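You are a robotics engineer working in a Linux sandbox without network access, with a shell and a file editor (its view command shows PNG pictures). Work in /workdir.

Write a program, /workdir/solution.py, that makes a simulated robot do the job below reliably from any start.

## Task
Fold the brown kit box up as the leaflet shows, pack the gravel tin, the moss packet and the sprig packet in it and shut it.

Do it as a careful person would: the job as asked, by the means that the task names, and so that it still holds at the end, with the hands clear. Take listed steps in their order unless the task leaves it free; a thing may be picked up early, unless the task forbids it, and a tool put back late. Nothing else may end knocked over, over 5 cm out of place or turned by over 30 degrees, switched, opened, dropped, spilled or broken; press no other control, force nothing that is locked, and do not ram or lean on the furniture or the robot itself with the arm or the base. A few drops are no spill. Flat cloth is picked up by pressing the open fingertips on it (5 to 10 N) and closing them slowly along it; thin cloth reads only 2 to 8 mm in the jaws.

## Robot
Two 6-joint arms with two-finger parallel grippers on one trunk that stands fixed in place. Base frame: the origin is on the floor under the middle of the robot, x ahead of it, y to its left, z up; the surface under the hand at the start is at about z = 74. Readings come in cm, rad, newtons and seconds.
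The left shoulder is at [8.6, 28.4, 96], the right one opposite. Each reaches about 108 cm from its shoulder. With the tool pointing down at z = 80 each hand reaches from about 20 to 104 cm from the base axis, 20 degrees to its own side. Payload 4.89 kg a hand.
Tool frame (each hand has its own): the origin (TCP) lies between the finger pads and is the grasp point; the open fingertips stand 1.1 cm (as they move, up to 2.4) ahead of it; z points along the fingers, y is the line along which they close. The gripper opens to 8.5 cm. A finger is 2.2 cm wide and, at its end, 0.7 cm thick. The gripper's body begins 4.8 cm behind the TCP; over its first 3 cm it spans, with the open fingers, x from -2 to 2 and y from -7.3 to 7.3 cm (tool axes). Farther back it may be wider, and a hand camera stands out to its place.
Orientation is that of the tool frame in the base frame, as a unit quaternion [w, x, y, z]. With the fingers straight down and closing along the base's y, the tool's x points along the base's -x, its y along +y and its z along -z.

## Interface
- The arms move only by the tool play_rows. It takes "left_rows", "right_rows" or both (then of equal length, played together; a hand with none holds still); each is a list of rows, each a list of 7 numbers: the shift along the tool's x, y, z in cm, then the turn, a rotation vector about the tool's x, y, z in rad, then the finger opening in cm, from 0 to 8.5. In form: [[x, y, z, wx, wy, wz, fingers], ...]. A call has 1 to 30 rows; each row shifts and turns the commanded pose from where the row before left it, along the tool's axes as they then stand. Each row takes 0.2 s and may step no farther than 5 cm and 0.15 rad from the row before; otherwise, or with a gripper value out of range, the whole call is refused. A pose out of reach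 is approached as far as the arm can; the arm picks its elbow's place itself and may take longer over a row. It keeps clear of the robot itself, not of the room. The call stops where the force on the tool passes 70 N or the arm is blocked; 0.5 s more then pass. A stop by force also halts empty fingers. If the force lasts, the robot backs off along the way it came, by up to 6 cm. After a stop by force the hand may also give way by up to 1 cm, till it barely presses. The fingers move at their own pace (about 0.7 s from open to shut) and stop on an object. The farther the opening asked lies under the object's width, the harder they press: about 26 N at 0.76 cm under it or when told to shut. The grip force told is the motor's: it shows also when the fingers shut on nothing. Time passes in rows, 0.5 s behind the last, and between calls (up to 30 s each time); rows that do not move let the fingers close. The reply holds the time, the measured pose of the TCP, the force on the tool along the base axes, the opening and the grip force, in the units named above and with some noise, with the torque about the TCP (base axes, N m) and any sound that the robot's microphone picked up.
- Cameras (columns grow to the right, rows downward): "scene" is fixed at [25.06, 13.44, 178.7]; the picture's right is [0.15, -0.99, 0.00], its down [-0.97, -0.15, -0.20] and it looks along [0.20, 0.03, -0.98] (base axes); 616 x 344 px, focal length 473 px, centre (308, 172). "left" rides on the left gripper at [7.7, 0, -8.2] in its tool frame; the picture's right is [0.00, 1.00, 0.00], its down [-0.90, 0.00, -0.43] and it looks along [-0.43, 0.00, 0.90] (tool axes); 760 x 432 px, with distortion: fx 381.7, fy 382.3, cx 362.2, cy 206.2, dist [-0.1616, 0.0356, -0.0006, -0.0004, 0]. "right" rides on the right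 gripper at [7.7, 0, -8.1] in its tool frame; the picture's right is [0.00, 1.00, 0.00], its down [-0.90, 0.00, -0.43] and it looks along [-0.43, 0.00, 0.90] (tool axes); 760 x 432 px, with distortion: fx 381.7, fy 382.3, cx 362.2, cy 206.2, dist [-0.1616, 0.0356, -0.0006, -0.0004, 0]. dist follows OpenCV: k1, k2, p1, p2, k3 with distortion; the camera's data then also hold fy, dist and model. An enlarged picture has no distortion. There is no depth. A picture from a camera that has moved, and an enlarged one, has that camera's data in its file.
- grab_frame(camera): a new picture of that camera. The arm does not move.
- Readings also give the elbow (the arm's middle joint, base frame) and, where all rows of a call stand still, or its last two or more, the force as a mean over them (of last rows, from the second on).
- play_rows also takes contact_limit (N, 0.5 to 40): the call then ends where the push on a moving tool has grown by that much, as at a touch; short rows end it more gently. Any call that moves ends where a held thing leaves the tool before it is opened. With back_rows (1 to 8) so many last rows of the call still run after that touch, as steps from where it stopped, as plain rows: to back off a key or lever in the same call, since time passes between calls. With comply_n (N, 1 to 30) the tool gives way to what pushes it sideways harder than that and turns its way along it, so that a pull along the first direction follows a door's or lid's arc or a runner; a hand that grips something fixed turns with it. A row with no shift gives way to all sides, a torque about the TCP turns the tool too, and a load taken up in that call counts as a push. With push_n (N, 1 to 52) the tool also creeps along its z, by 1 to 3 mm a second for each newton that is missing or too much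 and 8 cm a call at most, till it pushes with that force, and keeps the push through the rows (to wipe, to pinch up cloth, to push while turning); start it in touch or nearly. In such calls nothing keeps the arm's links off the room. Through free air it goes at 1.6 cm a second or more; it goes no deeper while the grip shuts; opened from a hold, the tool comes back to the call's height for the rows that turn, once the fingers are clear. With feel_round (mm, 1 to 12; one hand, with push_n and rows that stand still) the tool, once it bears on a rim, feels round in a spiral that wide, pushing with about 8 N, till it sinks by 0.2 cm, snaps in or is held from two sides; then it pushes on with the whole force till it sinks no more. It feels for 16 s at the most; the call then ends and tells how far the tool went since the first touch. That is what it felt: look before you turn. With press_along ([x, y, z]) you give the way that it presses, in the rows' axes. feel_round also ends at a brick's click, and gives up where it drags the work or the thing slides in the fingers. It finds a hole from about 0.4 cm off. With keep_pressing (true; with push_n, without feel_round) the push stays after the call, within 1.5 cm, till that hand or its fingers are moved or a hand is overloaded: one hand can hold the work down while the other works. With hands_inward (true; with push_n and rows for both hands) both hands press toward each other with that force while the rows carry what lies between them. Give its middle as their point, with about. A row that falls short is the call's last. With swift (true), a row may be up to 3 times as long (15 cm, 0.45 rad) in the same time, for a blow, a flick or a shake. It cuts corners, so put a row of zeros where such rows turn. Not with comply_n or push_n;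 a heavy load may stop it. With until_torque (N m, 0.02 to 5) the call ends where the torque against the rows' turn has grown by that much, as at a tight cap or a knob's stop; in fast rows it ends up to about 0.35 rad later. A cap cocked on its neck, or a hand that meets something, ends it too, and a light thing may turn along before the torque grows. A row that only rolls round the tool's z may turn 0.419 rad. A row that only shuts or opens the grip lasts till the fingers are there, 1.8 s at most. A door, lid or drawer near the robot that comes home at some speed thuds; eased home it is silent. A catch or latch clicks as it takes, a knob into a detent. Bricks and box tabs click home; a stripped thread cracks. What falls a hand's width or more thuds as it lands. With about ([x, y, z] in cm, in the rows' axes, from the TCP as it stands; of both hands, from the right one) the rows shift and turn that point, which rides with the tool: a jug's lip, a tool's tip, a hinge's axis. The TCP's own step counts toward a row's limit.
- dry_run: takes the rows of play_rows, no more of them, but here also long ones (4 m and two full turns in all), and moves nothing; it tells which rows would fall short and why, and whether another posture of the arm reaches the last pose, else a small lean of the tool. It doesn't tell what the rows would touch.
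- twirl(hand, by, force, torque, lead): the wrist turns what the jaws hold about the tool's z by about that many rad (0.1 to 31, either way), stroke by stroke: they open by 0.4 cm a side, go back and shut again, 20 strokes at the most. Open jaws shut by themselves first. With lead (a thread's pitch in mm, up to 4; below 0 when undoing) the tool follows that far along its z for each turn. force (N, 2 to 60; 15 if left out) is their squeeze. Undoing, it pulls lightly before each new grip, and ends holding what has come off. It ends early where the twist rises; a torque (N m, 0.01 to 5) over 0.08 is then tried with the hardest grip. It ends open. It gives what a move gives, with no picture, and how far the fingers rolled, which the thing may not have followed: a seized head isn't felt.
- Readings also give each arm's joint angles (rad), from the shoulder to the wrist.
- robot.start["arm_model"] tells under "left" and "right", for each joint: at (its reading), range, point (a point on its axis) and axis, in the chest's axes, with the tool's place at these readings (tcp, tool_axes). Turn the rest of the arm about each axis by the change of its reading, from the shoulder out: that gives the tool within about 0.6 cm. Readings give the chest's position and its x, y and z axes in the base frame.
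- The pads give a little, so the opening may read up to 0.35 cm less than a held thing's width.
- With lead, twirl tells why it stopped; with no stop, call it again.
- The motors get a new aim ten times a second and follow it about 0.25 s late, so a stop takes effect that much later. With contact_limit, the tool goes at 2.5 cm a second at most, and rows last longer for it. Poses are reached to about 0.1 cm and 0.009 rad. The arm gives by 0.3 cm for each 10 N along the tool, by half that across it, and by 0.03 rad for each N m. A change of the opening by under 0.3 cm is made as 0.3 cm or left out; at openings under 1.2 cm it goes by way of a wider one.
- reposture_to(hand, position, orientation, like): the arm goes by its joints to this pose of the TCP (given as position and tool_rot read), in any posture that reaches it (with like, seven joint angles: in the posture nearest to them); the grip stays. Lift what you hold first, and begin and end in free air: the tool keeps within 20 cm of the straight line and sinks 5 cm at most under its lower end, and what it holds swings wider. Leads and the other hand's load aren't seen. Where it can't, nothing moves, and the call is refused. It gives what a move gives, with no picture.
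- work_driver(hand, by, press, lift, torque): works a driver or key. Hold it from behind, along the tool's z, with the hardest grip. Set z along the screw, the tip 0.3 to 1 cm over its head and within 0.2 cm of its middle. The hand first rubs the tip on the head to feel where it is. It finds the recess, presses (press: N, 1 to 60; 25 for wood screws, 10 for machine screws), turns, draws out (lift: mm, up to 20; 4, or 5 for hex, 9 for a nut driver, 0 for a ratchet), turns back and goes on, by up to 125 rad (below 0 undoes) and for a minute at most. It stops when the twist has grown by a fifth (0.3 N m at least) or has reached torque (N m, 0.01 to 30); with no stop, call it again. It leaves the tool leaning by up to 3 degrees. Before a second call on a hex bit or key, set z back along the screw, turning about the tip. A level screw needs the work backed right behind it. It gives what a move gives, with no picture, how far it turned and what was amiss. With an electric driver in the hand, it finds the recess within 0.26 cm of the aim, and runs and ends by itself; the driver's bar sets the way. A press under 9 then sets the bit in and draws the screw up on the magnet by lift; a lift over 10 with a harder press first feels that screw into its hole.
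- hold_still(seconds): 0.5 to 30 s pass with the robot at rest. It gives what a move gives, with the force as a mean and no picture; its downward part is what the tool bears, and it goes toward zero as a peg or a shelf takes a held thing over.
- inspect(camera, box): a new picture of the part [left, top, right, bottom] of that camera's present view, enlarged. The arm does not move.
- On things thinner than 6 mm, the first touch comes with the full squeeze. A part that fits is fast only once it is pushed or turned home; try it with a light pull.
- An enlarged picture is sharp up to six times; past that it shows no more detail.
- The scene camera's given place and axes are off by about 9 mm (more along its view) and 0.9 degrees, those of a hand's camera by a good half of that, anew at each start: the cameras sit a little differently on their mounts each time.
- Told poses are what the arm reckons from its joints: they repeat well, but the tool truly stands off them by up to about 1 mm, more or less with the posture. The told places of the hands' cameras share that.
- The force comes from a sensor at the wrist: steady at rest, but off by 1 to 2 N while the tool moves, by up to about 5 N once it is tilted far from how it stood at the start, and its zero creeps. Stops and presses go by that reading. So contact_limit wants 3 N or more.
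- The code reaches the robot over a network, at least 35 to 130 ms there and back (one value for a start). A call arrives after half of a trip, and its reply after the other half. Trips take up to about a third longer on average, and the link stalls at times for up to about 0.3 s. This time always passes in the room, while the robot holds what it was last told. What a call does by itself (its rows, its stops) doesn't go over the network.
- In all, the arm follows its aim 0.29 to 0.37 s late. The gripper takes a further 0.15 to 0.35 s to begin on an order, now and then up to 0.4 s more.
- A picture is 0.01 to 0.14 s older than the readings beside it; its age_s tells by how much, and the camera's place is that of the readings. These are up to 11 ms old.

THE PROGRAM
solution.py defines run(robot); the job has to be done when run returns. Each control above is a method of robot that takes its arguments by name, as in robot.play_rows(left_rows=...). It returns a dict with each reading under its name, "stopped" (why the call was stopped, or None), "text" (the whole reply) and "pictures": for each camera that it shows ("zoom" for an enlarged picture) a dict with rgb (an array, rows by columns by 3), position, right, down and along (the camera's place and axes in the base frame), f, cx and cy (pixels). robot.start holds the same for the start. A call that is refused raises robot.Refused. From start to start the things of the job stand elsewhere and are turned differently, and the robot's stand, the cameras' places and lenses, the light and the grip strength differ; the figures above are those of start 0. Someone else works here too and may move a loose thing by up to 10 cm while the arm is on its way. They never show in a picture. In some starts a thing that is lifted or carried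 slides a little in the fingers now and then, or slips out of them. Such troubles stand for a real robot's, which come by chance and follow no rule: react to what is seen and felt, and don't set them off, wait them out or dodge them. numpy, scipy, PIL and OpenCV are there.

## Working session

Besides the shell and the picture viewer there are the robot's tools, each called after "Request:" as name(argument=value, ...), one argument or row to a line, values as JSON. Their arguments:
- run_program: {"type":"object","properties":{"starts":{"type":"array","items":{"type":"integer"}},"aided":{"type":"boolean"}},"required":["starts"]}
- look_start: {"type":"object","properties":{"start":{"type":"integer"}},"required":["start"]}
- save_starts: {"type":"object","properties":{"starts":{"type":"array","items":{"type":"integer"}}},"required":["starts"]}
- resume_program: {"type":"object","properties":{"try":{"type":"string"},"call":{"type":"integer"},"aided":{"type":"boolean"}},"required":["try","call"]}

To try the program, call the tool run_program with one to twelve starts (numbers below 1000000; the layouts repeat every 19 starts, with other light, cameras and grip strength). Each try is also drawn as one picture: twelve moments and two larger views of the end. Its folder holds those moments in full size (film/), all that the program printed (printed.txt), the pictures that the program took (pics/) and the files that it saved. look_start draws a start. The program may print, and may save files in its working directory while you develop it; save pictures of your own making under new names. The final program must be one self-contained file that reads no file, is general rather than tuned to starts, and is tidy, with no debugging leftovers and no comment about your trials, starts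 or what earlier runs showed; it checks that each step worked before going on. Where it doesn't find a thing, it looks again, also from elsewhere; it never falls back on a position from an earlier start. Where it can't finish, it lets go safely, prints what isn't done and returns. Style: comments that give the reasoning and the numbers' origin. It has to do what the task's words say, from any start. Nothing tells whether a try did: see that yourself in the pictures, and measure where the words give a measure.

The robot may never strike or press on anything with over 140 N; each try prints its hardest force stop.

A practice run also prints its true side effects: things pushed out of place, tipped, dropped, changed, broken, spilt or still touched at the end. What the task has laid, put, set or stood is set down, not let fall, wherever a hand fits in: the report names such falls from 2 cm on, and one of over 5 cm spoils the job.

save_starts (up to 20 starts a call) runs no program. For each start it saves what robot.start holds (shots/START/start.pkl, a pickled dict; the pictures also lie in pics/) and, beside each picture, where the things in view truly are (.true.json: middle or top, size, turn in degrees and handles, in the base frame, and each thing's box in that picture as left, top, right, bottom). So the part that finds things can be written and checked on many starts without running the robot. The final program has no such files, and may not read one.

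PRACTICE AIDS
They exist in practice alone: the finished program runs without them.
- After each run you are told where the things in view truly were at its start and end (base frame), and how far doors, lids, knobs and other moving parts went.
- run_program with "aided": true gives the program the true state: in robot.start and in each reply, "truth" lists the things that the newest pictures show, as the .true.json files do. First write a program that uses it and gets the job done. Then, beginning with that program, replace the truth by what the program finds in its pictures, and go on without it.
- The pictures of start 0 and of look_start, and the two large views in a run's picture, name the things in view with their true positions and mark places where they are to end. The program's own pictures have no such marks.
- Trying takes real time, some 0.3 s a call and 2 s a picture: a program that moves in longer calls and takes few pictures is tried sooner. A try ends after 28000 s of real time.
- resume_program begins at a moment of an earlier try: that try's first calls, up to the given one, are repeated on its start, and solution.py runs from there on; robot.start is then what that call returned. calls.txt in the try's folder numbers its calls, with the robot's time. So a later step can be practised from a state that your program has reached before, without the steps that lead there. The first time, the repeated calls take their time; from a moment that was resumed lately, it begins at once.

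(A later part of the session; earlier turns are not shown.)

Request:
run_program(
  starts=[35,1055,1083,1123,1141,1137,1134,1066],
  aided=true,
)

```text
start 35: the program ran to its end; ended at 1661 s after 1122 calls; force stops 0; side effects: none; picture: runs/103_start35/film.png
truly, at the start (base frame, cm): brown kit box middle [50.8, 7.7, 74.1], turned 14.0 degrees; gravel tin middle [41.0, -22.1, 75.0], turned -45.0 degrees; brown kit box inside top [50.8, 7.9, 74.3], turned 14.0 degrees; moss packet middle [55.9, -33.4, 75.0], turned 128.0 degrees; sprig packet middle [51.4, -21.4, 75.0], turned -57.0 degrees; brown kit box right side middle [62.3, 10.6, 74.1], turned to 0.0 degrees (shut 90.0, open 0.0); brown kit box front wall middle [53.8, -4.2, 74.1], turned to -0.0 degrees (shut 90.0, open 0.0); brown kit box right front ear middle [65.2, -1.3, 74.1], turned to -0.0 degrees (shut 90.0, open 0.0); brown kit box back wall middle [47.9, 19.7, 74.1], turned to -0.0 degrees (shut 90.0, open 0.0); brown kit box wall top middle [54.5, -7.1, 74.1], turned to -0.0 degrees (shut 90.0, open 0.0); brown kit box right back ear middle [59.3, 22.5, 74.1], turned to 0.0 degrees (shut 90.0, open 0.0); leaflet middle [81.3, 2.6, 87.3], turned -100.0 degrees; brown kit box left side middle [39.4, 4.9, 74.1], turned to 0.0 degrees (shut 90.0, open 0.0); brown kit box inner wall middle [55.2, -10.0, 74.1], turned to -0.0 degrees (shut 90.0, open 0.0); brown kit box left front ear middle [42.3, -7.0, 74.1], turned to -0.0 degrees (shut 90.0, open 0.0); brown kit box left back ear middle [36.4, 16.8, 74.1], turned to 0.0 degrees (shut 90.0, open 0.0)
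truly, at the end (base frame, cm): brown kit box middle [49.3, 22.7, 74.1], turned -2.0 degrees; gravel tin middle [53.5, 25.6, 75.3], turned -47.0 degrees; brown kit box inside top [49.3, 22.8, 74.3], turned -2.0 degrees; moss packet middle [61.1, -37.1, 76.2], turned -150.0 degrees; sprig packet middle [51.4, -21.4, 75.0], turned -57.0 degrees; brown kit box lid flap middle [50.4, 54.4, 87.6], turned to 0.2 degrees (shut 90.0, open 0.0); brown kit box lid middle [50.1, 44.6, 81.7], turned to -1.3 degrees (shut 90.0, open 0.0); brown kit box right lid wing middle [60.9, 44.6, 81.9], turned to 0.2 degrees (shut 90.0, open 0.0); brown kit box left lid wing middle [39.3, 45.3, 81.9], turned to 0.3 degrees (shut 90.0, open 0.0); brown kit box back wall middle [49.7, 34.6, 75.6], turned to 32.4 degrees (shut 90.0, open 0.0); brown kit box right back ear middle [55.9, 31.9, 76.8], turned to 87.6 degrees (shut 90.0, open 0.0); brown kit box left back ear middle [43.4, 32.3, 76.8], turned to 87.6 degrees (shut 90.0, open 0.0); brown kit box right side middle [58.5, 22.4, 76.8], turned to 90.0 degrees (shut 90.0, open 0.0); brown kit box left side middle [40.2, 23.0, 76.8], turned to 89.6 degrees (shut 90.0, open 0.0); brown kit box wall top middle [49.0, 13.3, 79.4], turned to 93.5 degrees (shut 90.0, open 0.0)
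truly, parts that move: brown kit box right side turns from 90 (shut) to 0 (open) degrees: 0 at the start, 0 to 132.6 on the way, 90 at the end; brown kit box front wall turns from 90 (shut) to 0 (open) degrees: -0 at the start, -0 to 91.2 on the way, 89.5 at the end; brown kit box right front ear turns from 90 (shut) to 0 (open) degrees: -0 at the start, -0 to 138.5 on the way, 89.6 at the end; brown kit box back wall turns from 90 (shut) to 0 (open) degrees: -0 at the start, -0.2 to 90.5 on the way, 32.4 at the end; brown kit box wall top turns from 90 (shut) to 0 (open) degrees: -0 at the start, -0 to 97.2 on the way, 93.5 at the end; brown kit box right back ear turns from 90 (shut) to 0 (open) degrees: 0 at the start, -0.2 to 150.7 on the way, 87.6 at the end; brown kit box left side turns from 90 (shut) to 0 (open) degrees: 0 at the start, 0 to 128.1 on the way, 89.6 at the end; brown kit box inner wall turns from 90 (shut) to 0 (open) degrees: -0 at the start, -0 to 109.3 on the way, 85.7 at the end
Trying again: the moss packet is not between the fingers
Trying again: the moss packet is not between the fingers
Trying again: the moss packet is not between the fingers
Trying again: the moss packet is not between the fingers
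Trying again: the moss packet is not between the fingers
Trying again: the moss packet is not between the fingers
Trouble in pack: the moss packet does not get into the box
Trying again: the moss packet is not between the fingers
Trying again: the moss packet is not between the fingers
Trying again: the moss packet is not between the fingers
Trying again: the moss packet is not between the fingers
Trying again: the moss packet is not between the fingers
Trying again: the moss packet is not between the fingers
Trouble in pack: the moss packet does not get into the box
Trying again: the moss packet is not between the fingers
Trying again: the moss packet is not between the fingers
Trying again: the moss packet is not between the fingers
Trying again: the moss packet is not between the fingers
Trying again: the moss packet is not between the fingers
Trying again: the moss packet is not between the fingers
Trouble in pack: the moss packet does not get into the box
Trying again: the moss packet is not between the fingers
Trying again: the moss packet is not between the fingers
Trying again: the moss packet is not between the fingers
Trying again: the moss packet is not between the fingers
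Trying again: the moss packet is not between the fingers
Trying again: the moss packet is not between the fingers
Trouble in pack: the moss packet does not get into the box
Not done: pack, draw_tray_over, fold_wings_and_flap, shut
end 1122 calls 1661 s sim, 797 s real  NS=90 FS=90 NFE=90 FFE=90 NBE=88 FBE=88 FW=90 WT=94 IW=86 BW=32 LID=-1

start 1055: the program ran to its end; ended at 780 s after 395 calls; force stops 0; side effects: none; picture: runs/103_start1055/film.png
truly, at the start (base frame, cm): brown kit box middle [39.3, 11.7, 74.1], turned -19.0 degrees; gravel tin middle [48.9, -15.9, 75.0], turned -35.0 degrees; brown kit box inside top [39.3, 11.8, 74.3], turned -19.0 degrees; moss packet middle [35.9, -17.7, 75.0], turned -75.0 degrees; sprig packet middle [58.3, -23.5, 75.0], turned 88.0 degrees; leaflet middle [77.7, 21.2, 87.3], turned -95.0 degrees; brown kit box right back ear middle [54.4, 19.5, 74.1], turned to 0.0 degrees (shut 90.0, open 0.0); brown kit box right side middle [50.5, 7.9, 74.1], turned to 0.0 degrees (shut 90.0, open 0.0); brown kit box right lid wing middle [57.3, 31.5, 74.1], turned to 0.0 degrees (shut 90.0, open 0.0); brown kit box back wall middle [43.2, 23.4, 74.1], turned to -0.0 degrees (shut 90.0, open 0.0); brown kit box lid middle [46.9, 34.5, 74.1], turned to 0.0 degrees (shut 90.0, open 0.0); brown kit box right front ear middle [46.6, -3.7, 74.1], turned to -0.0 degrees (shut 90.0, open 0.0); brown kit box lid flap middle [50.5, 45.3, 74.1], turned to 0.0 degrees (shut 90.0, open 0.0); brown kit box front wall middle [35.3, 0.0, 74.1], turned to -0.0 degrees (shut 90.0, open 0.0); brown kit box left back ear middle [32.0, 27.0, 74.1], turned to 0.0 degrees (shut 90.0, open 0.0); brown kit box wall top middle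 [34.4, -2.8, 74.1], turned to -0.0 degrees (shut 90.0, open 0.0)
truly, at the end (base frame, cm): brown kit box wall top middle [46.1, -17.8, 79.4], turned to 94.1 degrees (shut 90.0, open 0.0); brown kit box front wall middle [46.1, -18.1, 76.8], turned to 89.5 degrees (shut 90.0, open 0.0); brown kit box lid flap middle [46.1, -17.0, 76.9], turned to 85.2 degrees (shut 90.0, open 0.0); brown kit box inner wall middle [46.1, -17.5, 76.8], turned to 86.3 degrees (shut 90.0, open 0.0); brown kit box lid middle [46.1, -7.7, 79.3], turned to 93.3 degrees (shut 90.0, open 0.0); brown kit box right lid wing middle [54.8, -8.1, 77.2], turned to 90.3 degrees (shut 90.0, open 0.0); brown kit box right side middle [55.2, -8.4, 76.8], turned to 89.9 degrees (shut 90.0, open 0.0); brown kit box left lid wing middle [37.3, -8.1, 77.2], turned to 88.5 degrees (shut 90.0, open 0.0); brown kit box left side middle [36.9, -8.5, 76.8], turned to 89.7 degrees (shut 90.0, open 0.0); brown kit box back wall middle [46.1, 1.3, 76.8], turned to 87.7 degrees (shut 90.0, open 0.0); leaflet middle [77.7, 21.2, 87.3], turned -95.0 degrees
truly, parts that move: brown kit box right back ear turns from 90 (shut) to 0 (open) degrees: 0 at the start, 0 to 149.3 on the way, 89.5 at the end; brown kit box right side turns from 90 (shut) to 0 (open) degrees: 0 at the start, 0 to 131.1 on the way, 89.9 at the end; brown kit box right lid wing turns from 90 (shut) to 0 (open) degrees: 0 at the start, 0 to 155 on the way, 90.3 at the end; brown kit box back wall turns from 90 (shut) to 0 (open) degrees: -0 at the start, -0.2 to 90.5 on the way, 87.7 at the end; brown kit box lid turns from 90 (shut) to 0 (open) degrees: 0 at the start, -2.5 to 93.4 on the way, 93.3 at the end; brown kit box right front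 ear turns from 90 (shut) to 0 (open) degrees: -0 at the start, -0 to 138.4 on the way, 89.6 at the end; brown kit box lid flap turns from 90 (shut) to 0 (open) degrees: 0 at the start, 0 to 112.3 on the way, 85.2 at the end; brown kit box front wall turns from 90 (shut) to 0 (open) degrees: -0 at the start, -0 to 91.2 on the way, 89.5 at the end
Trying again: the gravel tin is not between the fingers
The box is folded, packed and shut.
end 395 calls 780 s sim, 474 s real  NS=90 FS=90 NFE=90 FFE=90 NBE=90 FBE=90 FW=90 WT=94 IW=86 BW=88 LID=93 NW=88 FWG=90 FL=85

start 1083: the program ran to its end; ended at 772 s after 384 calls; force stops 0; side effects: none; picture: runs/103_start1083/film.png
truly, at the start (base frame, cm): brown kit box middle [42.5, 22.5, 74.1], turned -8.0 degrees; gravel tin middle [48.6, -15.0, 75.0], turned -128.0 degrees; brown kit box inside top [42.5, 22.7, 74.3], turned -8.0 degrees; moss packet middle [36.6, -18.9, 75.0], turned 28.0 degrees; sprig packet middle [67.0, -2.5, 75.0], turned -123.0 degrees; brown kit box right back ear middle [56.0, 32.9, 74.1], turned to 0.0 degrees (shut 90.0, open 0.0); leaflet middle [77.9, 28.3, 87.3], turned -91.0 degrees; brown kit box right lid wing middle [56.8, 45.1, 74.1], turned to 0.0 degrees (shut 90.0, open 0.0); brown kit box back wall middle [44.3, 34.7, 74.1], turned to -0.0 degrees (shut 90.0, open 0.0); brown kit box lid middle [46.0, 46.4, 74.1], turned to 0.0 degrees (shut 90.0, open 0.0); brown kit box right side middle [54.2, 20.8, 74.1], turned to 0.0 degrees (shut 90.0, open 0.0); brown kit box lid flap middle [47.7, 57.6, 74.1], turned to 0.0 degrees (shut 90.0, open 0.0); brown kit box left lid wing middle [35.4, 48.3, 74.1], turned to 0.0 degrees (shut 90.0, open 0.0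); brown kit box left back ear middle [32.6, 36.4, 74.1], turned to 0.0 degrees (shut 90.0, open 0.0); brown kit box right front ear middle [52.4, 8.6, 74.1], turned to -0.0 degrees (shut 90.0, open 0.0); brown kit box left side middle [30.8, 24.2, 74.1], turned to 0.0 degrees (shut 90.0, open 0.0)
truly, at the end (base frame, cm): brown kit box wall top middle [48.5, -17.9, 79.4], turned to 94.2 degrees (shut 90.0, open 0.0); brown kit box lid flap middle [48.5, -17.1, 77.1], turned to 85.5 degrees (shut 90.0, open 0.0); brown kit box front wall middle [48.5, -18.2, 76.8], turned to 89.5 degrees (shut 90.0, open 0.0); brown kit box inner wall middle [48.5, -17.6, 76.8], turned to 86.2 degrees (shut 90.0, open 0.0); brown kit box lid middle [48.5, -7.8, 79.4], turned to 92.9 degrees (shut 90.0, open 0.0); brown kit box right lid wing middle [57.1, -8.2, 77.3], turned to 91.1 degrees (shut 90.0, open 0.0); brown kit box right side middle [57.6, -8.5, 76.8], turned to 90.5 degrees (shut 90.0, open 0.0); brown kit box left lid wing middle [39.7, -8.2, 77.3], turned to 89.1 degrees (shut 90.0, open 0.0); brown kit box left side middle [39.3, -8.6, 76.8], turned to 89.7 degrees (shut 90.0, open 0.0); brown kit box back wall middle [48.5, 1.2, 76.8], turned to 87.6 degrees (shut 90.0, open 0.0); leaflet middle [77.9, 28.3, 87.3], turned -91.0 degrees
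truly, parts that move: brown kit box right back ear turns from 90 (shut) to 0 (open) degrees: 0 at the start, 0 to 148.4 on the way, 89.5 at the end; brown kit box right lid wing turns from 90 (shut) to 0 (open) degrees: 0 at the start, 0 to 156.1 on the way, 91.1 at the end; brown kit box back wall turns from 90 (shut) to 0 (open) degrees: -0 at the start, -0.2 to 90.6 on the way, 87.6 at the end; brown kit box lid turns from 90 (shut) to 0 (open) degrees: 0 at the start, -2.5 to 92.9 on the way, 92.9 at the end; brown kit box right side turns from 90 (shut) to 0 (open) degrees: 0 at the start, 0 to 130.3 on the way, 90.5 at the end; brown kit box lid flap turns from 90 (shut) to 0 (open) degrees: 0 at the start, 0 to 109.1 on the way, 85.5 at the end; brown kit box left lid wing turns from 90 (shut) to 0 (open) degrees: 0 at the start, 0 to 153.1 on the way, 89.1 at the end; brown kit box left back ear turns from 90 (shut) to 0 (open) degrees: 0 at the start, 0 to 151.6 on the way, 89.5 at the end
Trying again: the sprig packet is not between the fingers
The box is folded, packed and shut.
end 384 calls 771 s sim, 479 s real  NS=90 FS=90 NFE=90 FFE=90 NBE=90 FBE=90 FW=90 WT=94 IW=86 BW=88 LID=93 NW=89 FWG=91 FL=86

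start 1123: the program ran to its end; ended at 843 s after 402 calls; force stops 0; side effects: none; picture: runs/103_start1123/film.png
truly, at the start (base frame, cm): brown kit box middle [38.6, -2.1, 74.1], turned -2.0 degrees; gravel tin middle [53.0, -34.9, 75.0], turned 10.0 degrees; brown kit box inside top [38.6, -1.9, 74.3], turned -2.0 degrees; moss packet middle [32.3, -33.3, 75.0], turned -73.0 degrees; sprig packet middle [59.2, -15.0, 75.0], turned -122.0 degrees; brown kit box right side middle [50.4, -2.6, 74.1], turned to 0.0 degrees (shut 90.0, open 0.0); brown kit box right back ear middle [50.9, 9.7, 74.1], turned to 0.0 degrees (shut 90.0, open 0.0); leaflet middle [72.2, 20.8, 87.3], turned -86.0 degrees; brown kit box right front ear middle [50.0, -14.8, 74.1], turned to -0.0 degrees (shut 90.0, open 0.0); brown kit box back wall middle [39.1, 10.2, 74.1], turned to -0.0 degrees (shut 90.0, open 0.0); brown kit box right lid wing middle [50.3, 21.9, 74.1], turned to 0.0 degrees (shut 90.0, open 0.0); brown kit box front wall middle [38.2, -14.4, 74.1], turned to -0.0 degrees (shut 90.0, open 0.0); brown kit box wall top middle [38.1, -17.4, 74.1], turned to -0.0 degrees (shut 90.0, open 0.0); brown kit box lid middle [39.5, 22.0, 74.1], turned to 0.0 degrees (shut 90.0, open 0.0); brown kit box inner wall middle [38.0, -20.4, 74.1], turned to -0.0 degrees (shut 90.0, open 0.0); brown kit box left side middle [26.8, -1.7, 74.1], turned to 0.0 degrees (shut 90.0, open 0.0)
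truly, at the end (base frame, cm): brown kit box wall top middle [44.6, -17.6, 79.4], turned to 94.8 degrees (shut 90.0, open 0.0); brown kit box front wall middle [44.6, -17.9, 76.8], turned to 89.5 degrees (shut 90.0, open 0.0); brown kit box inner wall middle [44.6, -17.3, 76.8], turned to 85.6 degrees (shut 90.0, open 0.0); brown kit box lid flap middle [44.6, -16.8, 76.6], turned to 84.0 degrees (shut 90.0, open 0.0); brown kit box lid middle [44.6, -7.5, 79.1], turned to 94.3 degrees (shut 90.0, open 0.0); brown kit box right lid wing middle [53.3, -7.9, 77.0], turned to 90.5 degrees (shut 90.0, open 0.0); brown kit box right side middle [53.8, -8.3, 76.8], turned to 89.9 degrees (shut 90.0, open 0.0); brown kit box left lid wing middle [35.9, -7.8, 77.0], turned to 88.8 degrees (shut 90.0, open 0.0); brown kit box left side middle [35.5, -8.2, 76.8], turned to 89.8 degrees (shut 90.0, open 0.0); leaflet middle [72.2, 20.8, 87.3], turned -86.0 degrees; brown kit box back wall middle [44.7, 1.5, 76.8], turned to 87.7 degrees (shut 90.0, open 0.0)
truly, parts that move: brown kit box right side turns from 90 (shut) to 0 (open) degrees: 0 at the start, 0 to 133.1 on the way, 89.9 at the end; brown kit box right back ear turns from 90 (shut) to 0 (open) degrees: 0 at the start, -0.2 to 151.5 on the way, 89.5 at the end; brown kit box right front ear turns from 90 (shut) to 0 (open) degrees: -0 at the start, -0 to 138.6 on the way, 89.6 at the end; brown kit box back wall turns from 90 (shut) to 0 (open) degrees: -0 at the start, -0.2 to 90.5 on the way, 87.7 at the end; brown kit box right lid wing turns from 90 (shut) to 0 (open) degrees: 0 at the start, 0 to 155.4 on the way, 90.5 at the end; brown kit box front wall turns from 90 (shut) to 0 (open) degrees: -0 at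 the start, -0 to 91.3 on the way, 89.5 at the end; brown kit box wall top turns from 90 (shut) to 0 (open) degrees: -0 at the start, -0 to 97.2 on the way, 94.8 at the end; brown kit box lid turns from 90 (shut) to 0 (open) degrees: 0 at the start, -2.5 to 94.3 on the way, 94.3 at the end
Trying again: the sprig packet is not between the fingers
The box is folded, packed and shut.
end 402 calls 843 s sim, 516 s real  NS=90 FS=90 NFE=90 FFE=90 NBE=90 FBE=90 FW=90 WT=95 IW=86 BW=88 LID=94 NW=89 FWG=90 FL=84

start 1141: the program ran to its end; ended at 747 s after 363 calls; force stops 0; side effects: none; picture: runs/103_start1141/film.png
truly, at the start (base frame, cm): brown kit box middle [39.5, 20.8, 74.1], turned 13.0 degrees; gravel tin middle [27.6, -5.4, 75.0], turned -50.0 degrees; brown kit box inside top [39.4, 21.0, 74.3], turned 13.0 degrees; moss packet middle [38.3, -8.5, 75.0], turned -53.0 degrees; sprig packet middle [56.5, -13.7, 75.0], turned -90.0 degrees; leaflet middle [73.6, 33.7, 87.3], turned -98.0 degrees; brown kit box right side middle [51.0, 23.6, 74.1], turned to 0.0 degrees (shut 90.0, open 0.0); brown kit box right back ear middle [48.1, 35.5, 74.1], turned to 0.0 degrees (shut 90.0, open 0.0); brown kit box right front ear middle [53.8, 11.6, 74.1], turned to -0.0 degrees (shut 90.0, open 0.0); brown kit box right lid wing middle [44.3, 47.1, 74.1], turned to 0.0 degrees (shut 90.0, open 0.0); brown kit box back wall middle [36.6, 32.8, 74.1], turned to -0.0 degrees (shut 90.0, open 0.0); brown kit box inner wall middle [43.7, 3.1, 74.1], turned to -0.0 degrees (shut 90.0, open 0.0); brown kit box lid middle [33.9, 44.3, 74.1], turned to 0.0 degrees (shut 90.0, open 0.0); brown kit box front wall middle [42.3, 8.8, 74.1],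 turned to -0.0 degrees (shut 90.0, open 0.0); brown kit box wall top middle [43.0, 5.9, 74.1], turned to -0.0 degrees (shut 90.0, open 0.0); brown kit box left back ear middle [25.2, 30.0, 74.1], turned to 0.0 degrees (shut 90.0, open 0.0)
truly, at the end (base frame, cm): brown kit box wall top middle [43.6, -17.4, 79.4], turned to 94.5 degrees (shut 90.0, open 0.0); brown kit box front wall middle [43.6, -17.8, 76.8], turned to 89.5 degrees (shut 90.0, open 0.0); brown kit box lid flap middle [43.6, -16.7, 76.9], turned to 85.2 degrees (shut 90.0, open 0.0); brown kit box inner wall middle [43.6, -17.1, 76.8], turned to 86.0 degrees (shut 90.0, open 0.0); brown kit box lid middle [43.7, -7.4, 79.3], turned to 93.3 degrees (shut 90.0, open 0.0); brown kit box right lid wing middle [52.3, -7.8, 77.2], turned to 90.4 degrees (shut 90.0, open 0.0); brown kit box right side middle [52.8, -8.2, 76.8], turned to 89.9 degrees (shut 90.0, open 0.0); brown kit box left lid wing middle [35.0, -7.6, 77.2], turned to 90.4 degrees (shut 90.0, open 0.0); brown kit box left side middle [34.5, -8.0, 76.8], turned to 89.8 degrees (shut 90.0, open 0.0); brown kit box back wall middle [43.7, 1.7, 76.8], turned to 87.7 degrees (shut 90.0, open 0.0); leaflet middle [73.6, 33.7, 87.3], turned -98.0 degrees
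truly, parts that move: brown kit box right side turns from 90 (shut) to 0 (open) degrees: 0 at the start, 0 to 132.5 on the way, 89.9 at the end; brown kit box right back ear turns from 90 (shut) to 0 (open) degrees: 0 at the start, -0.2 to 150 on the way, 89.5 at the end; brown kit box right front ear turns from 90 (shut) to 0 (open) degrees: -0 at the start, -0 to 138.2 on the way, 89.6 at the end; brown kit box right lid wing turns from 90 (shut) to 0 (open) degrees: 0 at the start, 0 to 155 on the way, 90.4 at the end; brown kit box back wall turns from 90 (shut) to 0 (open) degrees: -0 at the start, -0.2 to 90.5 on the way, 87.7 at the end; brown kit box inner wall turns from 90 (shut) to 0 (open) degrees: -0 at the start, -0 to 109.1 on the way, 86 at the end; brown kit box lid turns from 90 (shut) to 0 (open) degrees: 0 at the start, -2.5 to 93.3 on the way, 93.3 at the end; brown kit box front wall turns from 90 (shut) to 0 (open) degrees: -0 at the start, -0 to 91.2 on the way, 89.5 at the end
The box is folded, packed and shut.
end 363 calls 747 s sim, 471 s real  NS=90 FS=90 NFE=90 FFE=90 NBE=90 FBE=90 FW=90 WT=94 IW=86 BW=88 LID=93 NW=90 FWG=90 FL=85

start 1137: the program ran to its end; ended at 800 s after 377 calls; force stops 0; side effects: none; picture: runs/103_start1137/film.png
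truly, at the start (base frame, cm): brown kit box middle [50.8, 7.7, 74.1], turned 14.0 degrees; gravel tin middle [41.0, -22.1, 75.0], turned -45.0 degrees; brown kit box inside top [50.8, 7.9, 74.3], turned 14.0 degrees; moss packet middle [55.9, -33.4, 75.0], turned 128.0 degrees; sprig packet middle [51.4, -21.4, 75.0], turned -57.0 degrees; brown kit box right back ear middle [59.3, 22.5, 74.1], turned to 0.0 degrees (shut 90.0, open 0.0); leaflet middle [81.3, 2.6, 87.3], turned -100.0 degrees; brown kit box right side middle [62.3, 10.6, 74.1], turned to 0.0 degrees (shut 90.0, open 0.0); brown kit box right lid wing middle [55.4, 34.1, 74.1], turned to 0.0 degrees (shut 90.0, open 0.0); brown kit box back wall middle [47.9, 19.7, 74.1], turned to -0.0 degrees (shut 90.0, open 0.0); brown kit box right front ear middle [65.2, -1.3, 74.1], turned to -0.0 degrees (shut 90.0, open 0.0); brown kit box lid middle [45.0, 31.2, 74.1], turned to 0.0 degrees (shut 90.0, open 0.0); brown kit box front wall middle [53.8, -4.2, 74.1], turned to -0.0 degrees (shut 90.0, open 0.0); brown kit box inner wall middle [55.2, -10.0, 74.1], turned to -0.0 degrees (shut 90.0, open 0.0); brown kit box wall top middle [54.5, -7.1, 74.1], turned to -0.0 degrees (shut 90.0, open 0.0); brown kit box left back ear middle [36.4, 16.8, 74.1], turned to 0.0 degrees (shut 90.0, open 0.0)
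truly, at the end (base frame, cm): brown kit box wall top middle [48.7, -17.4, 79.4], turned to 94.1 degrees (shut 90.0, open 0.0); brown kit box front wall middle [48.7, -17.7, 76.8], turned to 89.5 degrees (shut 90.0, open 0.0); brown kit box inner wall middle [48.7, -17.0, 76.8], turned to 86.4 degrees (shut 90.0, open 0.0); brown kit box lid flap middle [48.7, -16.6, 76.8], turned to 84.6 degrees (shut 90.0, open 0.0); brown kit box lid middle [48.7, -7.3, 79.2], turned to 93.8 degrees (shut 90.0, open 0.0); brown kit box right lid wing middle [57.4, -7.6, 77.1], turned to 91.0 degrees (shut 90.0, open 0.0); brown kit box right side middle [57.9, -8.0, 76.8], turned to 90.1 degrees (shut 90.0, open 0.0); brown kit box left lid wing middle [40.0, -7.6, 77.1], turned to 89.8 degrees (shut 90.0, open 0.0); brown kit box left side middle [39.6, -8.0, 76.8], turned to 89.7 degrees (shut 90.0, open 0.0); brown kit box back wall middle [48.8, 1.8, 76.8], turned to 87.7 degrees (shut 90.0, open 0.0); leaflet middle [81.3, 2.6, 87.3], turned -100.0 degrees
truly, parts that move: brown kit box right back ear turns from 90 (shut) to 0 (open) degrees: 0 at the start, -0.6 to 150.8 on the way, 89.5 at the end; brown kit box right side turns from 90 (shut) to 0 (open) degrees: 0 at the start, 0 to 134.5 on the way, 90.1 at the end; brown kit box right lid wing turns from 90 (shut) to 0 (open) degrees: 0 at the start, 0 to 156 on the way, 91 at the end; brown kit box back wall turns from 90 (shut) to 0 (open) degrees: -0 at the start, -0.2 to 90.5 on the way, 87.7 at the end; brown kit box right front ear turns from 90 (shut) to 0 (open) degrees: -0 at the start, -0.6 to 139.4 on the way, 89.6 at the end; brown kit box lid turns from 90 (shut) to 0 (open) degrees: 0 at the start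, -2.5 to 93.8 on the way, 93.8 at the end; brown kit box front wall turns from 90 (shut) to 0 (open) degrees: -0 at the start, -0 to 91.2 on the way, 89.5 at the end; brown kit box inner wall turns from 90 (shut) to 0 (open) degrees: -0 at the start, -0 to 108.7 on the way, 86.4 at the end
The box is folded, packed and shut.
end 377 calls 800 s sim, 480 s real  NS=90 FS=90 NFE=90 FFE=90 NBE=90 FBE=90 FW=90 WT=94 IW=86 BW=88 LID=94 NW=90 FWG=91 FL=85

start 1134: the program ran to its end; ended at 799 s after 405 calls; force stops 0; side effects: none; picture: runs/103_start1134/film.png
truly, at the start (base frame, cm): brown kit box middle [47.8, 20.5, 74.1], turned -13.0 degrees; gravel tin middle [77.2, 0.4, 75.0], turned 99.0 degrees; brown kit box inside top [47.8, 20.6, 74.3], turned -13.0 degrees; moss packet middle [50.8, -11.3, 75.0], turned -8.0 degrees; sprig packet middle [48.8, -25.2, 75.0], turned 23.0 degrees; brown kit box right back ear middle [62.1, 29.7, 74.1], turned to 0.0 degrees (shut 90.0, open 0.0); brown kit box right side middle [59.3, 17.8, 74.1], turned to 0.0 degrees (shut 90.0, open 0.0); brown kit box back wall middle [50.6, 32.5, 74.1], turned to -0.0 degrees (shut 90.0, open 0.0); brown kit box right lid wing middle [63.8, 41.9, 74.1], turned to 0.0 degrees (shut 90.0, open 0.0); leaflet middle [85.1, 40.6, 87.3], turned -92.0 degrees; brown kit box right front ear middle [56.6, 5.9, 74.1], turned to -0.0 degrees (shut 90.0, open 0.0); brown kit box lid middle [53.2, 44.0, 74.1], turned to 0.0 degrees (shut 90.0, open 0.0); brown kit box front wall middle [45.0, 8.4, 74.1], turned to -0.0 degrees (shut 90.0, open 0.0); brown kit box left back ear middle [39.1, 35.0, 74.1], turned to 0.0 degrees (shut 90.0, open 0.0); brown kit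 box left side middle [36.3, 23.1, 74.1], turned to 0.0 degrees (shut 90.0, open 0.0); brown kit box wall top middle [44.4, 5.5, 74.1], turned to -0.0 degrees (shut 90.0, open 0.0)
truly, at the end (base frame, cm): brown kit box wall top middle [53.7, -18.0, 79.4], turned to 93.6 degrees (shut 90.0, open 0.0); brown kit box front wall middle [53.7, -18.3, 76.8], turned to 89.5 degrees (shut 90.0, open 0.0); brown kit box lid flap middle [53.7, -17.2, 76.9], turned to 85.2 degrees (shut 90.0, open 0.0); brown kit box inner wall middle [53.7, -17.7, 76.8], turned to 86.8 degrees (shut 90.0, open 0.0); brown kit box lid middle [53.7, -7.9, 79.3], turned to 93.3 degrees (shut 90.0, open 0.0); brown kit box right lid wing middle [62.3, -8.3, 77.2], turned to 90.6 degrees (shut 90.0, open 0.0); brown kit box right side middle [62.8, -8.7, 76.8], turned to 89.6 degrees (shut 90.0, open 0.0); brown kit box left lid wing middle [45.0, -8.2, 77.2], turned to 89.6 degrees (shut 90.0, open 0.0); brown kit box left side middle [44.5, -8.6, 76.8], turned to 89.6 degrees (shut 90.0, open 0.0); brown kit box back wall middle [53.7, 1.1, 76.8], turned to 87.7 degrees (shut 90.0, open 0.0); leaflet middle [85.1, 40.6, 87.3], turned -92.0 degrees
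truly, parts that move: brown kit box right back ear turns from 90 (shut) to 0 (open) degrees: 0 at the start, -0.1 to 149 on the way, 89.5 at the end; brown kit box right side turns from 90 (shut) to 0 (open) degrees: 0 at the start, 0 to 131.7 on the way, 89.6 at the end; brown kit box back wall turns from 90 (shut) to 0 (open) degrees: -0 at the start, -0.2 to 90.6 on the way, 87.7 at the end; brown kit box right lid wing turns from 90 (shut) to 0 (open) degrees: 0 at the start, 0 to 155.4 on the way, 90.6 at the end; brown kit box right front ear turns from 90 (shut) to 0 (open) degrees: -0 at the start, -0 to 137 on the way, 89.6 at the end; brown kit box lid turns from 90 (shut) to 0 (open) degrees: 0 at the start, -2.5 to 93.3 on the way, 93.3 at the end; brown kit box front wall turns from 90 (shut) to 0 (open) degrees: -0 at the start, -0 to 91.2 on the way, 89.5 at the end; brown kit box left back ear turns from 90 (shut) to 0 (open) degrees: 0 at the start, -0.1 to 152.7 on the way, 89.5 at the end
Trying again: stopped in row 11 (right hand): the held thing left the tool; the commanded pose is now the measured one
Trouble in shut: the box is not seen where and as it should be
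The box is folded, packed and shut.
end 405 calls 799 s sim, 499 s real  NS=90 FS=90 NFE=90 FFE=90 NBE=90 FBE=90 FW=90 WT=94 IW=87 BW=88 LID=93 NW=90 FWG=91 FL=85

start 1066: the program ran to its end; ended at 783 s after 381 calls; force stops 0; side effects: none; picture: runs/103_start1066/film.png
truly, at the start (base frame, cm): brown kit box middle [38.6, -2.1, 74.1], turned -2.0 degrees; gravel tin middle [53.0, -34.9, 75.0], turned 10.0 degrees; brown kit box inside top [38.6, -1.9, 74.3], turned -2.0 degrees; moss packet middle [32.3, -33.3, 75.0], turned -73.0 degrees; sprig packet middle [59.2, -15.0, 75.0], turned -122.0 degrees; brown kit box right side middle [50.4, -2.6, 74.1], turned to 0.0 degrees (shut 90.0, open 0.0); brown kit box right back ear middle [50.9, 9.7, 74.1], turned to 0.0 degrees (shut 90.0, open 0.0); brown kit box right front ear middle [50.0, -14.8, 74.1], turned to -0.0 degrees (shut 90.0, open 0.0); leaflet middle [72.2, 20.8, 87.3], turned -86.0 degrees; brown kit box back wall middle [39.1, 10.2, 74.1], turned to -0.0 degrees (shut 90.0, open 0.0); brown kit box front wall middle [38.2, -14.4, 74.1], turned to -0.0 degrees (shut 90.0, open 0.0); brown kit box right lid wing middle [50.3, 21.9, 74.1], turned to 0.0 degrees (shut 90.0, open 0.0); brown kit box wall top middle [38.1, -17.4, 74.1], turned to -0.0 degrees (shut 90.0, open 0.0); brown kit box inner wall middle [38.0, -20.4, 74.1], turned to -0.0 degrees (shut 90.0, open 0.0); brown kit box lid middle [39.5, 22.0, 74.1], turned to 0.0 degrees (shut 90.0, open 0.0); brown kit box left side middle [26.8, -1.7, 74.1], turned to 0.0 degrees (shut 90.0, open 0.0)
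truly, at the end (base frame, cm): brown kit box wall top middle [43.7, -17.2, 79.4], turned to 94.5 degrees (shut 90.0, open 0.0); brown kit box front wall middle [43.7, -17.5, 76.8], turned to 89.5 degrees (shut 90.0, open 0.0); brown kit box lid flap middle [43.7, -16.4, 77.0], turned to 85.4 degrees (shut 90.0, open 0.0); brown kit box inner wall middle [43.7, -16.9, 76.8], turned to 85.8 degrees (shut 90.0, open 0.0); brown kit box lid middle [43.7, -7.1, 79.3], turned to 93.2 degrees (shut 90.0, open 0.0); brown kit box right lid wing middle [52.3, -7.4, 77.2], turned to 91.1 degrees (shut 90.0, open 0.0); brown kit box right side middle [52.8, -7.8, 76.8], turned to 89.8 degrees (shut 90.0, open 0.0); brown kit box left lid wing middle [34.9, -7.5, 77.2], turned to 89.8 degrees (shut 90.0, open 0.0); brown kit box left side middle [34.5, -7.9, 76.8], turned to 89.8 degrees (shut 90.0, open 0.0); brown kit box back wall middle [43.6, 1.9, 76.8], turned to 87.7 degrees (shut 90.0, open 0.0); leaflet middle [72.2, 20.8, 87.3], turned -86.0 degrees
truly, parts that move: brown kit box right side turns from 90 (shut) to 0 (open) degrees: 0 at the start, 0 to 130.7 on the way, 89.8 at the end; brown kit box right back ear turns from 90 (shut) to 0 (open) degrees: 0 at the start, 0 to 150.4 on the way, 89.5 at the end; brown kit box right front ear turns from 90 (shut) to 0 (open) degrees: -0 at the start, -0 to 139.7 on the way, 89.6 at the end; brown kit box back wall turns from 90 (shut) to 0 (open) degrees: -0 at the start, -0.2 to 90.5 on the way, 87.7 at the end; brown kit box front wall turns from 90 (shut) to 0 (open) degrees: -0 at the start, -0 to 91.2 on the way, 89.5 at the end; brown kit box right lid wing turns from 90 (shut) to 0 (open) degrees: 0 at the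 start, 0 to 156.2 on the way, 91.1 at the end; brown kit box wall top turns from 90 (shut) to 0 (open) degrees: -0 at the start, -0 to 97.2 on the way, 94.5 at the end; brown kit box inner wall turns from 90 (shut) to 0 (open) degrees: -0 at the start, -0 to 109.1 on the way, 85.8 at the end
The box is folded, packed and shut.
end 381 calls 783 s sim, 464 s real  NS=90 FS=90 NFE=90 FFE=90 NBE=90 FBE=90 FW=90 WT=94 IW=86 BW=88 LID=93 NW=90 FWG=91 FL=85
```

```bash
cd /workdir && awk '/== pack/{c++} c==1' runs/103_start35/log.txt | grep -v "sprig packet\|gravel tin\|hold" | sed -n 14,75p | cut -c1-190
```

```text
 221   460 play r[ 4.28  2.99 14.08] w8.53 F[0 0 0]
   #28 find_item moss packet [ 55.93 -33.52 -53.  ] err [ 0.03 -0.12 -1.  ] 
 224   464 play l[ 1.96 27.99 27.99] w8.53 F[0 0 0] r[  2.09 -13.89  28.13] w8.53 F[0 1 0]
   #30 fit_box [49.26 22.69 -2.08] z73.99 err [-0.07  0.01 -0.18] back wall=32/32.4 lid=-0/-1.3 
 228   469 play r[  8.6  -56.05  13.92] w8.53 F[0 1 0]
   #32 find_item moss packet [ 55.94 -33.51 -52.  ] err [ 0.04 -0.11  0.  ] 
 231   472 play r[  8.79 -55.87   7.97] w7.05 F[0 0 1]
 233   477 play r[  8.72 -55.97   2.03] w7.05 F[0 0 1] STOP touch
 234   479 play r[  8.67 -55.96   1.22] w0.00 F[0 1 1]
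 236   482 play r[  8.67 -55.96   1.29] w2.99 F[0 0 1]
 237   484 play r[  8.68 -55.96   9.29] w2.99 F[0 1 0]
 238   485 play r[  8.65 -55.96  25.99] w2.99 F[0 0 0]
 239   488 play r[  8.69 -55.87  14.03] w8.53 F[0 0 1]
   #35 find_item moss packet [ 61.06 -37.18 -44.  ] err [ 1.06 -0.38 16.  ] 
 242   490 play r[ 10.19 -66.58  18.02] w8.53 F[-1  0  0]
   #38 find_item moss packet [ 60.55 -36.32 -51.  ] err [0.55 0.48 9.  ] 
 245   495 play l[ 1.96 28.04 27.98] w8.53 F[ 0 -1  0] r[  1.85 -13.99  28.01] w8.53 F[0 0 0]
   #40 fit_box [49.26 22.68 -2.11] z73.99 err [-0.07 -0.   -0.2 ] back wall=32/32.4 lid=-1/-1.3 
 249   500 play r[ 13.43 -58.62  14.1 ] w8.53 F[0 1 1]
   #42 find_item moss packet [ 60.71 -37.07 -44.  ] err [ 0.71 -0.27 16.  ] 
 252   503 play r[ 13.61 -59.22   8.02] w7.05 F[0 0 1]
 254   508 play r[ 13.67 -59.25   0.87] w7.05 F[0 0 1]
 255   510 play r[ 13.66 -59.25   0.1 ] w1.97 F[0 0 2]
 257   514 play r[ 13.66 -59.25   0.2 ] w3.45 F[0 1 1]
 258   515 play r[ 13.65 -59.27   8.17] w3.45 F[0 0 0]
 259   516 play r[ 13.65 -59.32  26.03] w3.45 F[0 1 0]
 260   518 play r[ 13.64 -59.32  14.02] w8.53 F[0 1 1]
   #45 find_item moss packet [ 61.04 -36.65 -26.  ] err [ 0.84 -0.15 18.  ] 
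 263   523 play l[ 1.98 28.04 27.98] w8.53 F[0 0 0] r[  1.76 -14.02  27.9 ] w8.53 F[0 0 1]
   #47 fit_box [49.25 22.69 -2.09] z73.99 err [-0.08  0.01 -0.18] back wall=32/32.4 lid=-1/-1.3 
 267   528 play r[ 14.07 -58.83  13.82] w8.53 F[0 1 1]
   #49 find_item moss packet [ 61.   -36.76 -25.  ] err [ 0.8  -0.26 19.  ] 
 270   531 play r[ 13.86 -58.96   7.98] w7.05 F[0 1 1]
 272   536 play r[ 13.83 -58.98   0.83] w7.05 F[0 1 1]
 273   538 play r[ 13.82 -59.     0.07] w1.97 F[0 1 2]
 275   541 play r[ 13.84 -59.     0.17] w3.45 F[0 0 1]
 276   542 play r[ 13.81 -58.97   8.09] w3.45 F[0 1 0]
 277   544 play r[ 13.89 -58.96  26.07] w3.45 F[0 1 0]
 278   545 play r[ 14.03 -58.96  14.02] w8.53 F[0 1 1]
   #52 find_item moss packet [ 61.   -36.76 -25.  ] err [ 0.7  -0.26  0.  ] 
 281   548 play r[ 10.12 -66.15  18.01] w8.53 F[0 1 1]
   #55 find_item moss packet [ 61.1  -36.09 -37.  ] err [  0.8    0.41 -12.  ] 
 284   553 play l[ 1.97 28.04 27.98] w8.53 F[0 0 0] r[  1.84 -14.    28.13] w8.53 F[0 0 0]
   #57 fit_box [49.27 22.68 -2.09] z73.99 err [-0.06 -0.01 -0.19] back wall=32/32.4 lid=-1/-1.3 
 288   558 play r[ 14.26 -58.3   14.12] w8.53 F[0 1 0]
   #59 find_item moss packet [ 61.1  -36.09 -37.  ] err [  0.8    0.41 -12.  ] 
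 291   560 play r[ 10.24 -65.49  17.9 ] w8.53 F[0 1 1]
   #62 find_item moss packet [ 61.14 -36.19  -9.  ] err [ 0.84  0.31 16.  ] 
 294   564 play r[ 14.2  -57.94  10.07] w0.00 F[0 0 1]
 296   570 play r[ 14.2  -57.97   4.53] w0.00 F[0 1 2] STOP touch
 297   571 play r[ 14.19 -57.96   4.51] w0.00 F[0 1 4]
 298   573 play r[ 15.31 -55.84   4.39] w0.00 F[0 0 1]
 299   574 play r[ 15.34 -55.85  12.4 ] w0.00 F[0 1 0]
 301   577 play r[ 15.34 -55.84  12.44] w2.99 F[0 1 0]
 302   578 play r[ 15.22 -55.93  20.49] w2.99 F[0 1 0]
 303   580 play r[ 15.35 -55.91  25.97] w2.99 F[0 1 0]
 304   582 play r[ 14.07 -58.34  13.96] w8.53 F[0 0 1]
   #65 find_item moss packet [ 61.14 -36.19  -9.  ] err [ 0.74  0.31 16.  ] 
 307   585 play r[ 10.28 -65.52  17.99] w8.53 F[0 0 1]
   #68 find_item moss packet [ 60.91 -36.06 -36.  ] err [  0.51   0.44 -11.  ] 
 310   588 play r[ 13.76 -58.33   8.01] w7.05 F[0 0 1]
 312   593 play r[ 13.8  -58.34   0.82] w7.05 F[0 1 1]
```

```bash
cd /workdir && for s in 1055 1083 1123; do echo "--- $s"; awk '/== pack/{c++} c==1' runs/103_start$s/log.txt | awk '/== draw/{exit} 1' | grep -v hold | grep -B7 -A3 "w0\.\|w-0" | head -24 | cut -c1-170; done; echo 1134; grep -A12 -B8 "not seen" runs/103_start1134/log.txt | cut -c1-200 | head -40
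```

```text
--- 1055
   #23 fit_box [46.88 22.44  1.84] z74.04 err [ 0.02 -0.14 -0.06] back wall=32/32.8 lid=-0/-1.3 
 210   419 play r[  0.74 -38.14  14.01] w8.48 F[ 0 -1 -1]
   #24 find_item sprig packet [ 58.51 -23.62  89.  ] err [ 0.21 -0.12  1.  ] 
   #25 find_item moss packet [ 35.82 -17.3  -77.  ] err [-0.08  0.4  -2.  ] 
   #26 find_item gravel tin [ 49.15 -16.1    0.  ] err [ 0.25 -0.2  35.  ] 
 213   421 play r[  1.06 -38.62   8.06] w7.79 F[ 1  0 -1]
 215   426 play r[  1.1  -38.62   0.83] w7.79 F[ 0 -1  0]
 216   428 play r[  1.05 -38.59   0.06] w0.00 F[-1 -2  9]
 218   431 play r[  1.04 -38.6    0.12] w3.01 F[ 1 -1  0]
 219   432 play r[  1.05 -38.61   7.87] w3.01 F[1 0 0]
 220   434 play r[  1.12 -38.6   26.  ] w3.01 F[1 0 0]
--- 1083
   #37 fit_box [47.59 22.48 -1.94] z73.99 err [-0.04 -0.1  -0.03] back wall=32/32.7 lid=-0/-1.4 
 237   467 play r[ 20.57 -24.78  14.  ] w8.52 F[0 0 0]
   #38 find_item sprig packet [67.15 -2.61 57.  ] err [ 0.15 -0.11  0.  ] 
   #39 find_item moss packet [44.75 25.54 -2.  ] err [ 0.35 -0.16  0.  ] 
   #40 find_item gravel tin [52.94 25.2   0.  ] err [  0.84  -0.1  -50.  ] 
 240   470 play r[ 20.45 -24.38   7.97] w6.53 F[ 0 -1  0]
 242   475 play r[ 20.51 -24.45   2.  ] w6.53 F[0 0 1] STOP touch
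 243   477 play r[ 20.66 -24.35   1.99] w0.00 F[ 0  1 12]
 245   480 play r[ 20.66 -24.34   2.04] w3.00 F[ 0 -1  0]
 246   482 play r[ 20.5  -24.44   9.43] w3.00 F[0 0 0]
 247   483 play r[ 20.54 -24.51  26.  ] w3.00 F[ 0 -1  0]
--- 1123
   #38 fit_box [44.35 22.44  0.67] z73.95 err [-0.17  0.11 -0.11] back wall=30/31.2 lid=-0/-1.5 
 255   526 play r[ 14.56 -37.56  14.1 ] w8.53 F[0 0 0]
   #39 find_item sprig packet [ 59.13 -14.96  58.  ] err [-0.07  0.04  0.  ] 
   #40 find_item moss packet [41.5  25.38  0.  ] err [ 0.1  -0.02  0.  ] 
   #41 find_item gravel tin [48.64 25.58  0.  ] err [  0.14  -0.02 -10.  ] 
 258   530 play r[ 14.34 -37.65   7.99] w6.51 F[ 0  0 -1]
 260   535 play r[ 14.31 -37.65   0.83] w6.51 F[0 0 0]
 261   537 play r[ 14.31 -37.66   0.19] w0.00 F[0 0 0]
 263   540 play r[ 14.31 -37.65   0.25] w3.00 F[0 0 0]
 264   542 play r[ 14.32 -37.65   8.18] w3.00 F[ 0  0 -1]
 265   543 play r[ 14.39 -37.63  26.08] w3.00 F[0 0 0]
1134
 367   737 play l[ 0.   11.09  0.9 ] w8.51 F[-1  2  0]
 368   742 play r[-0.12 -4.27  6.93] w7.07 F[ 0 -2  0] BW=87 LID=83 FL=102 off[-0.06  0.35 -0.02]
 369   745 play r[-0.1  -6.88  4.04] w7.03 F[2 2 0] LID=93 FL=87 off[ 0.01 -0.31  0.27]
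 370   749 hold off[ 0.01 -0.31  0.27]
 371   750 play r[-0.12 -6.9  14.04] w7.03 F[ 1  1 -2] off[-0.03 -0.28 -0.02]
 372   753 play l[ 0.03 29.99 19.79] w8.51 F[-1  1  0] off[-0.03 -0.28 -0.06]
 373   756 play l[ 1.99 27.96 27.86] w8.51 F[0 0 0] r[  1.98 -14.01  27.98] w8.51 F[ 0  0 -1] off[-0.03 -0.28 -0.06]
 374   757 hold off[-0.03 -0.28 -0.06]
   #61 fit_box [53.69 -8.35 -0.27] z73.98 err [0.03 0.28 0.06] back wall=88/87.7 lid=92/93.1 the box is not seen where and as it should be
!! trouble in shut : the box is not seen where and as it should be
 377   759 hold off[-0.03 -0.28 -0.06]
 378   760 play l[ 1.96 27.99 27.99] w8.51 F[0 0 0] r[  2.04 -13.96  28.07] w8.51 F[ 0  0 -1] off[-0.03 -0.28 -0.06]
 379   761 hold off[-0.03 -0.28 -0.06]
   #62 fit_box [53.69 -8.35 -0.27] z73.98 err [0.03 0.28 0.06] back wall=88/87.7 lid=92/93.1 the box is not seen where and as it should be
 382   765 play l[-15.91  48.17  44.07] w8.51 F[0 0 0] r[-15.75  -3.62  43.93] w8.51 F[ 1  1 -2]
 383   766 hold
 386   768 play l[-15.9   33.3   43.98] w8.51 F[0 0 0] r[-15.63 -18.78  44.04] w8.51 F[ 0  0 -1]
 387   769 hold
   #63 search_box [53.69 -8.85 -0.27] z73.98 err [-0.01 -0.25 -0.27] 
 390   775 play l[ 2.01 27.95 28.  ] w8.51 F[0 1 0] r[  2.09 -14.06  28.03] w8.51 F[ 0  0 -1]
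 391   776 hold
   #64 fit_box [53.61 -8.78 -0.  ] z73.98 err [-0.05 -0.15  0.32] back wall=88/87.7 lid=92/93.1 
== shut call 393 NS=89 FS=90 NFE=90 FFE=90 NBE=90 FBE=90 FW=90 WT=90 IW=89 BW=88 LID=93 NW=90 FWG=91 FL=87
 394   778 play l[ 2.03 28.08 27.93] w8.51 F[0 0 0] r[  1.99 -13.97  28.03] w8.51 F[ 1  0 -1]
 395   779 hold
   #65 fit_box [53.63 -8.81 -0.04] z73.98 err [-0.04 -0.17  0.3 ] back wall=87/87.7 lid=93/93.1 
```

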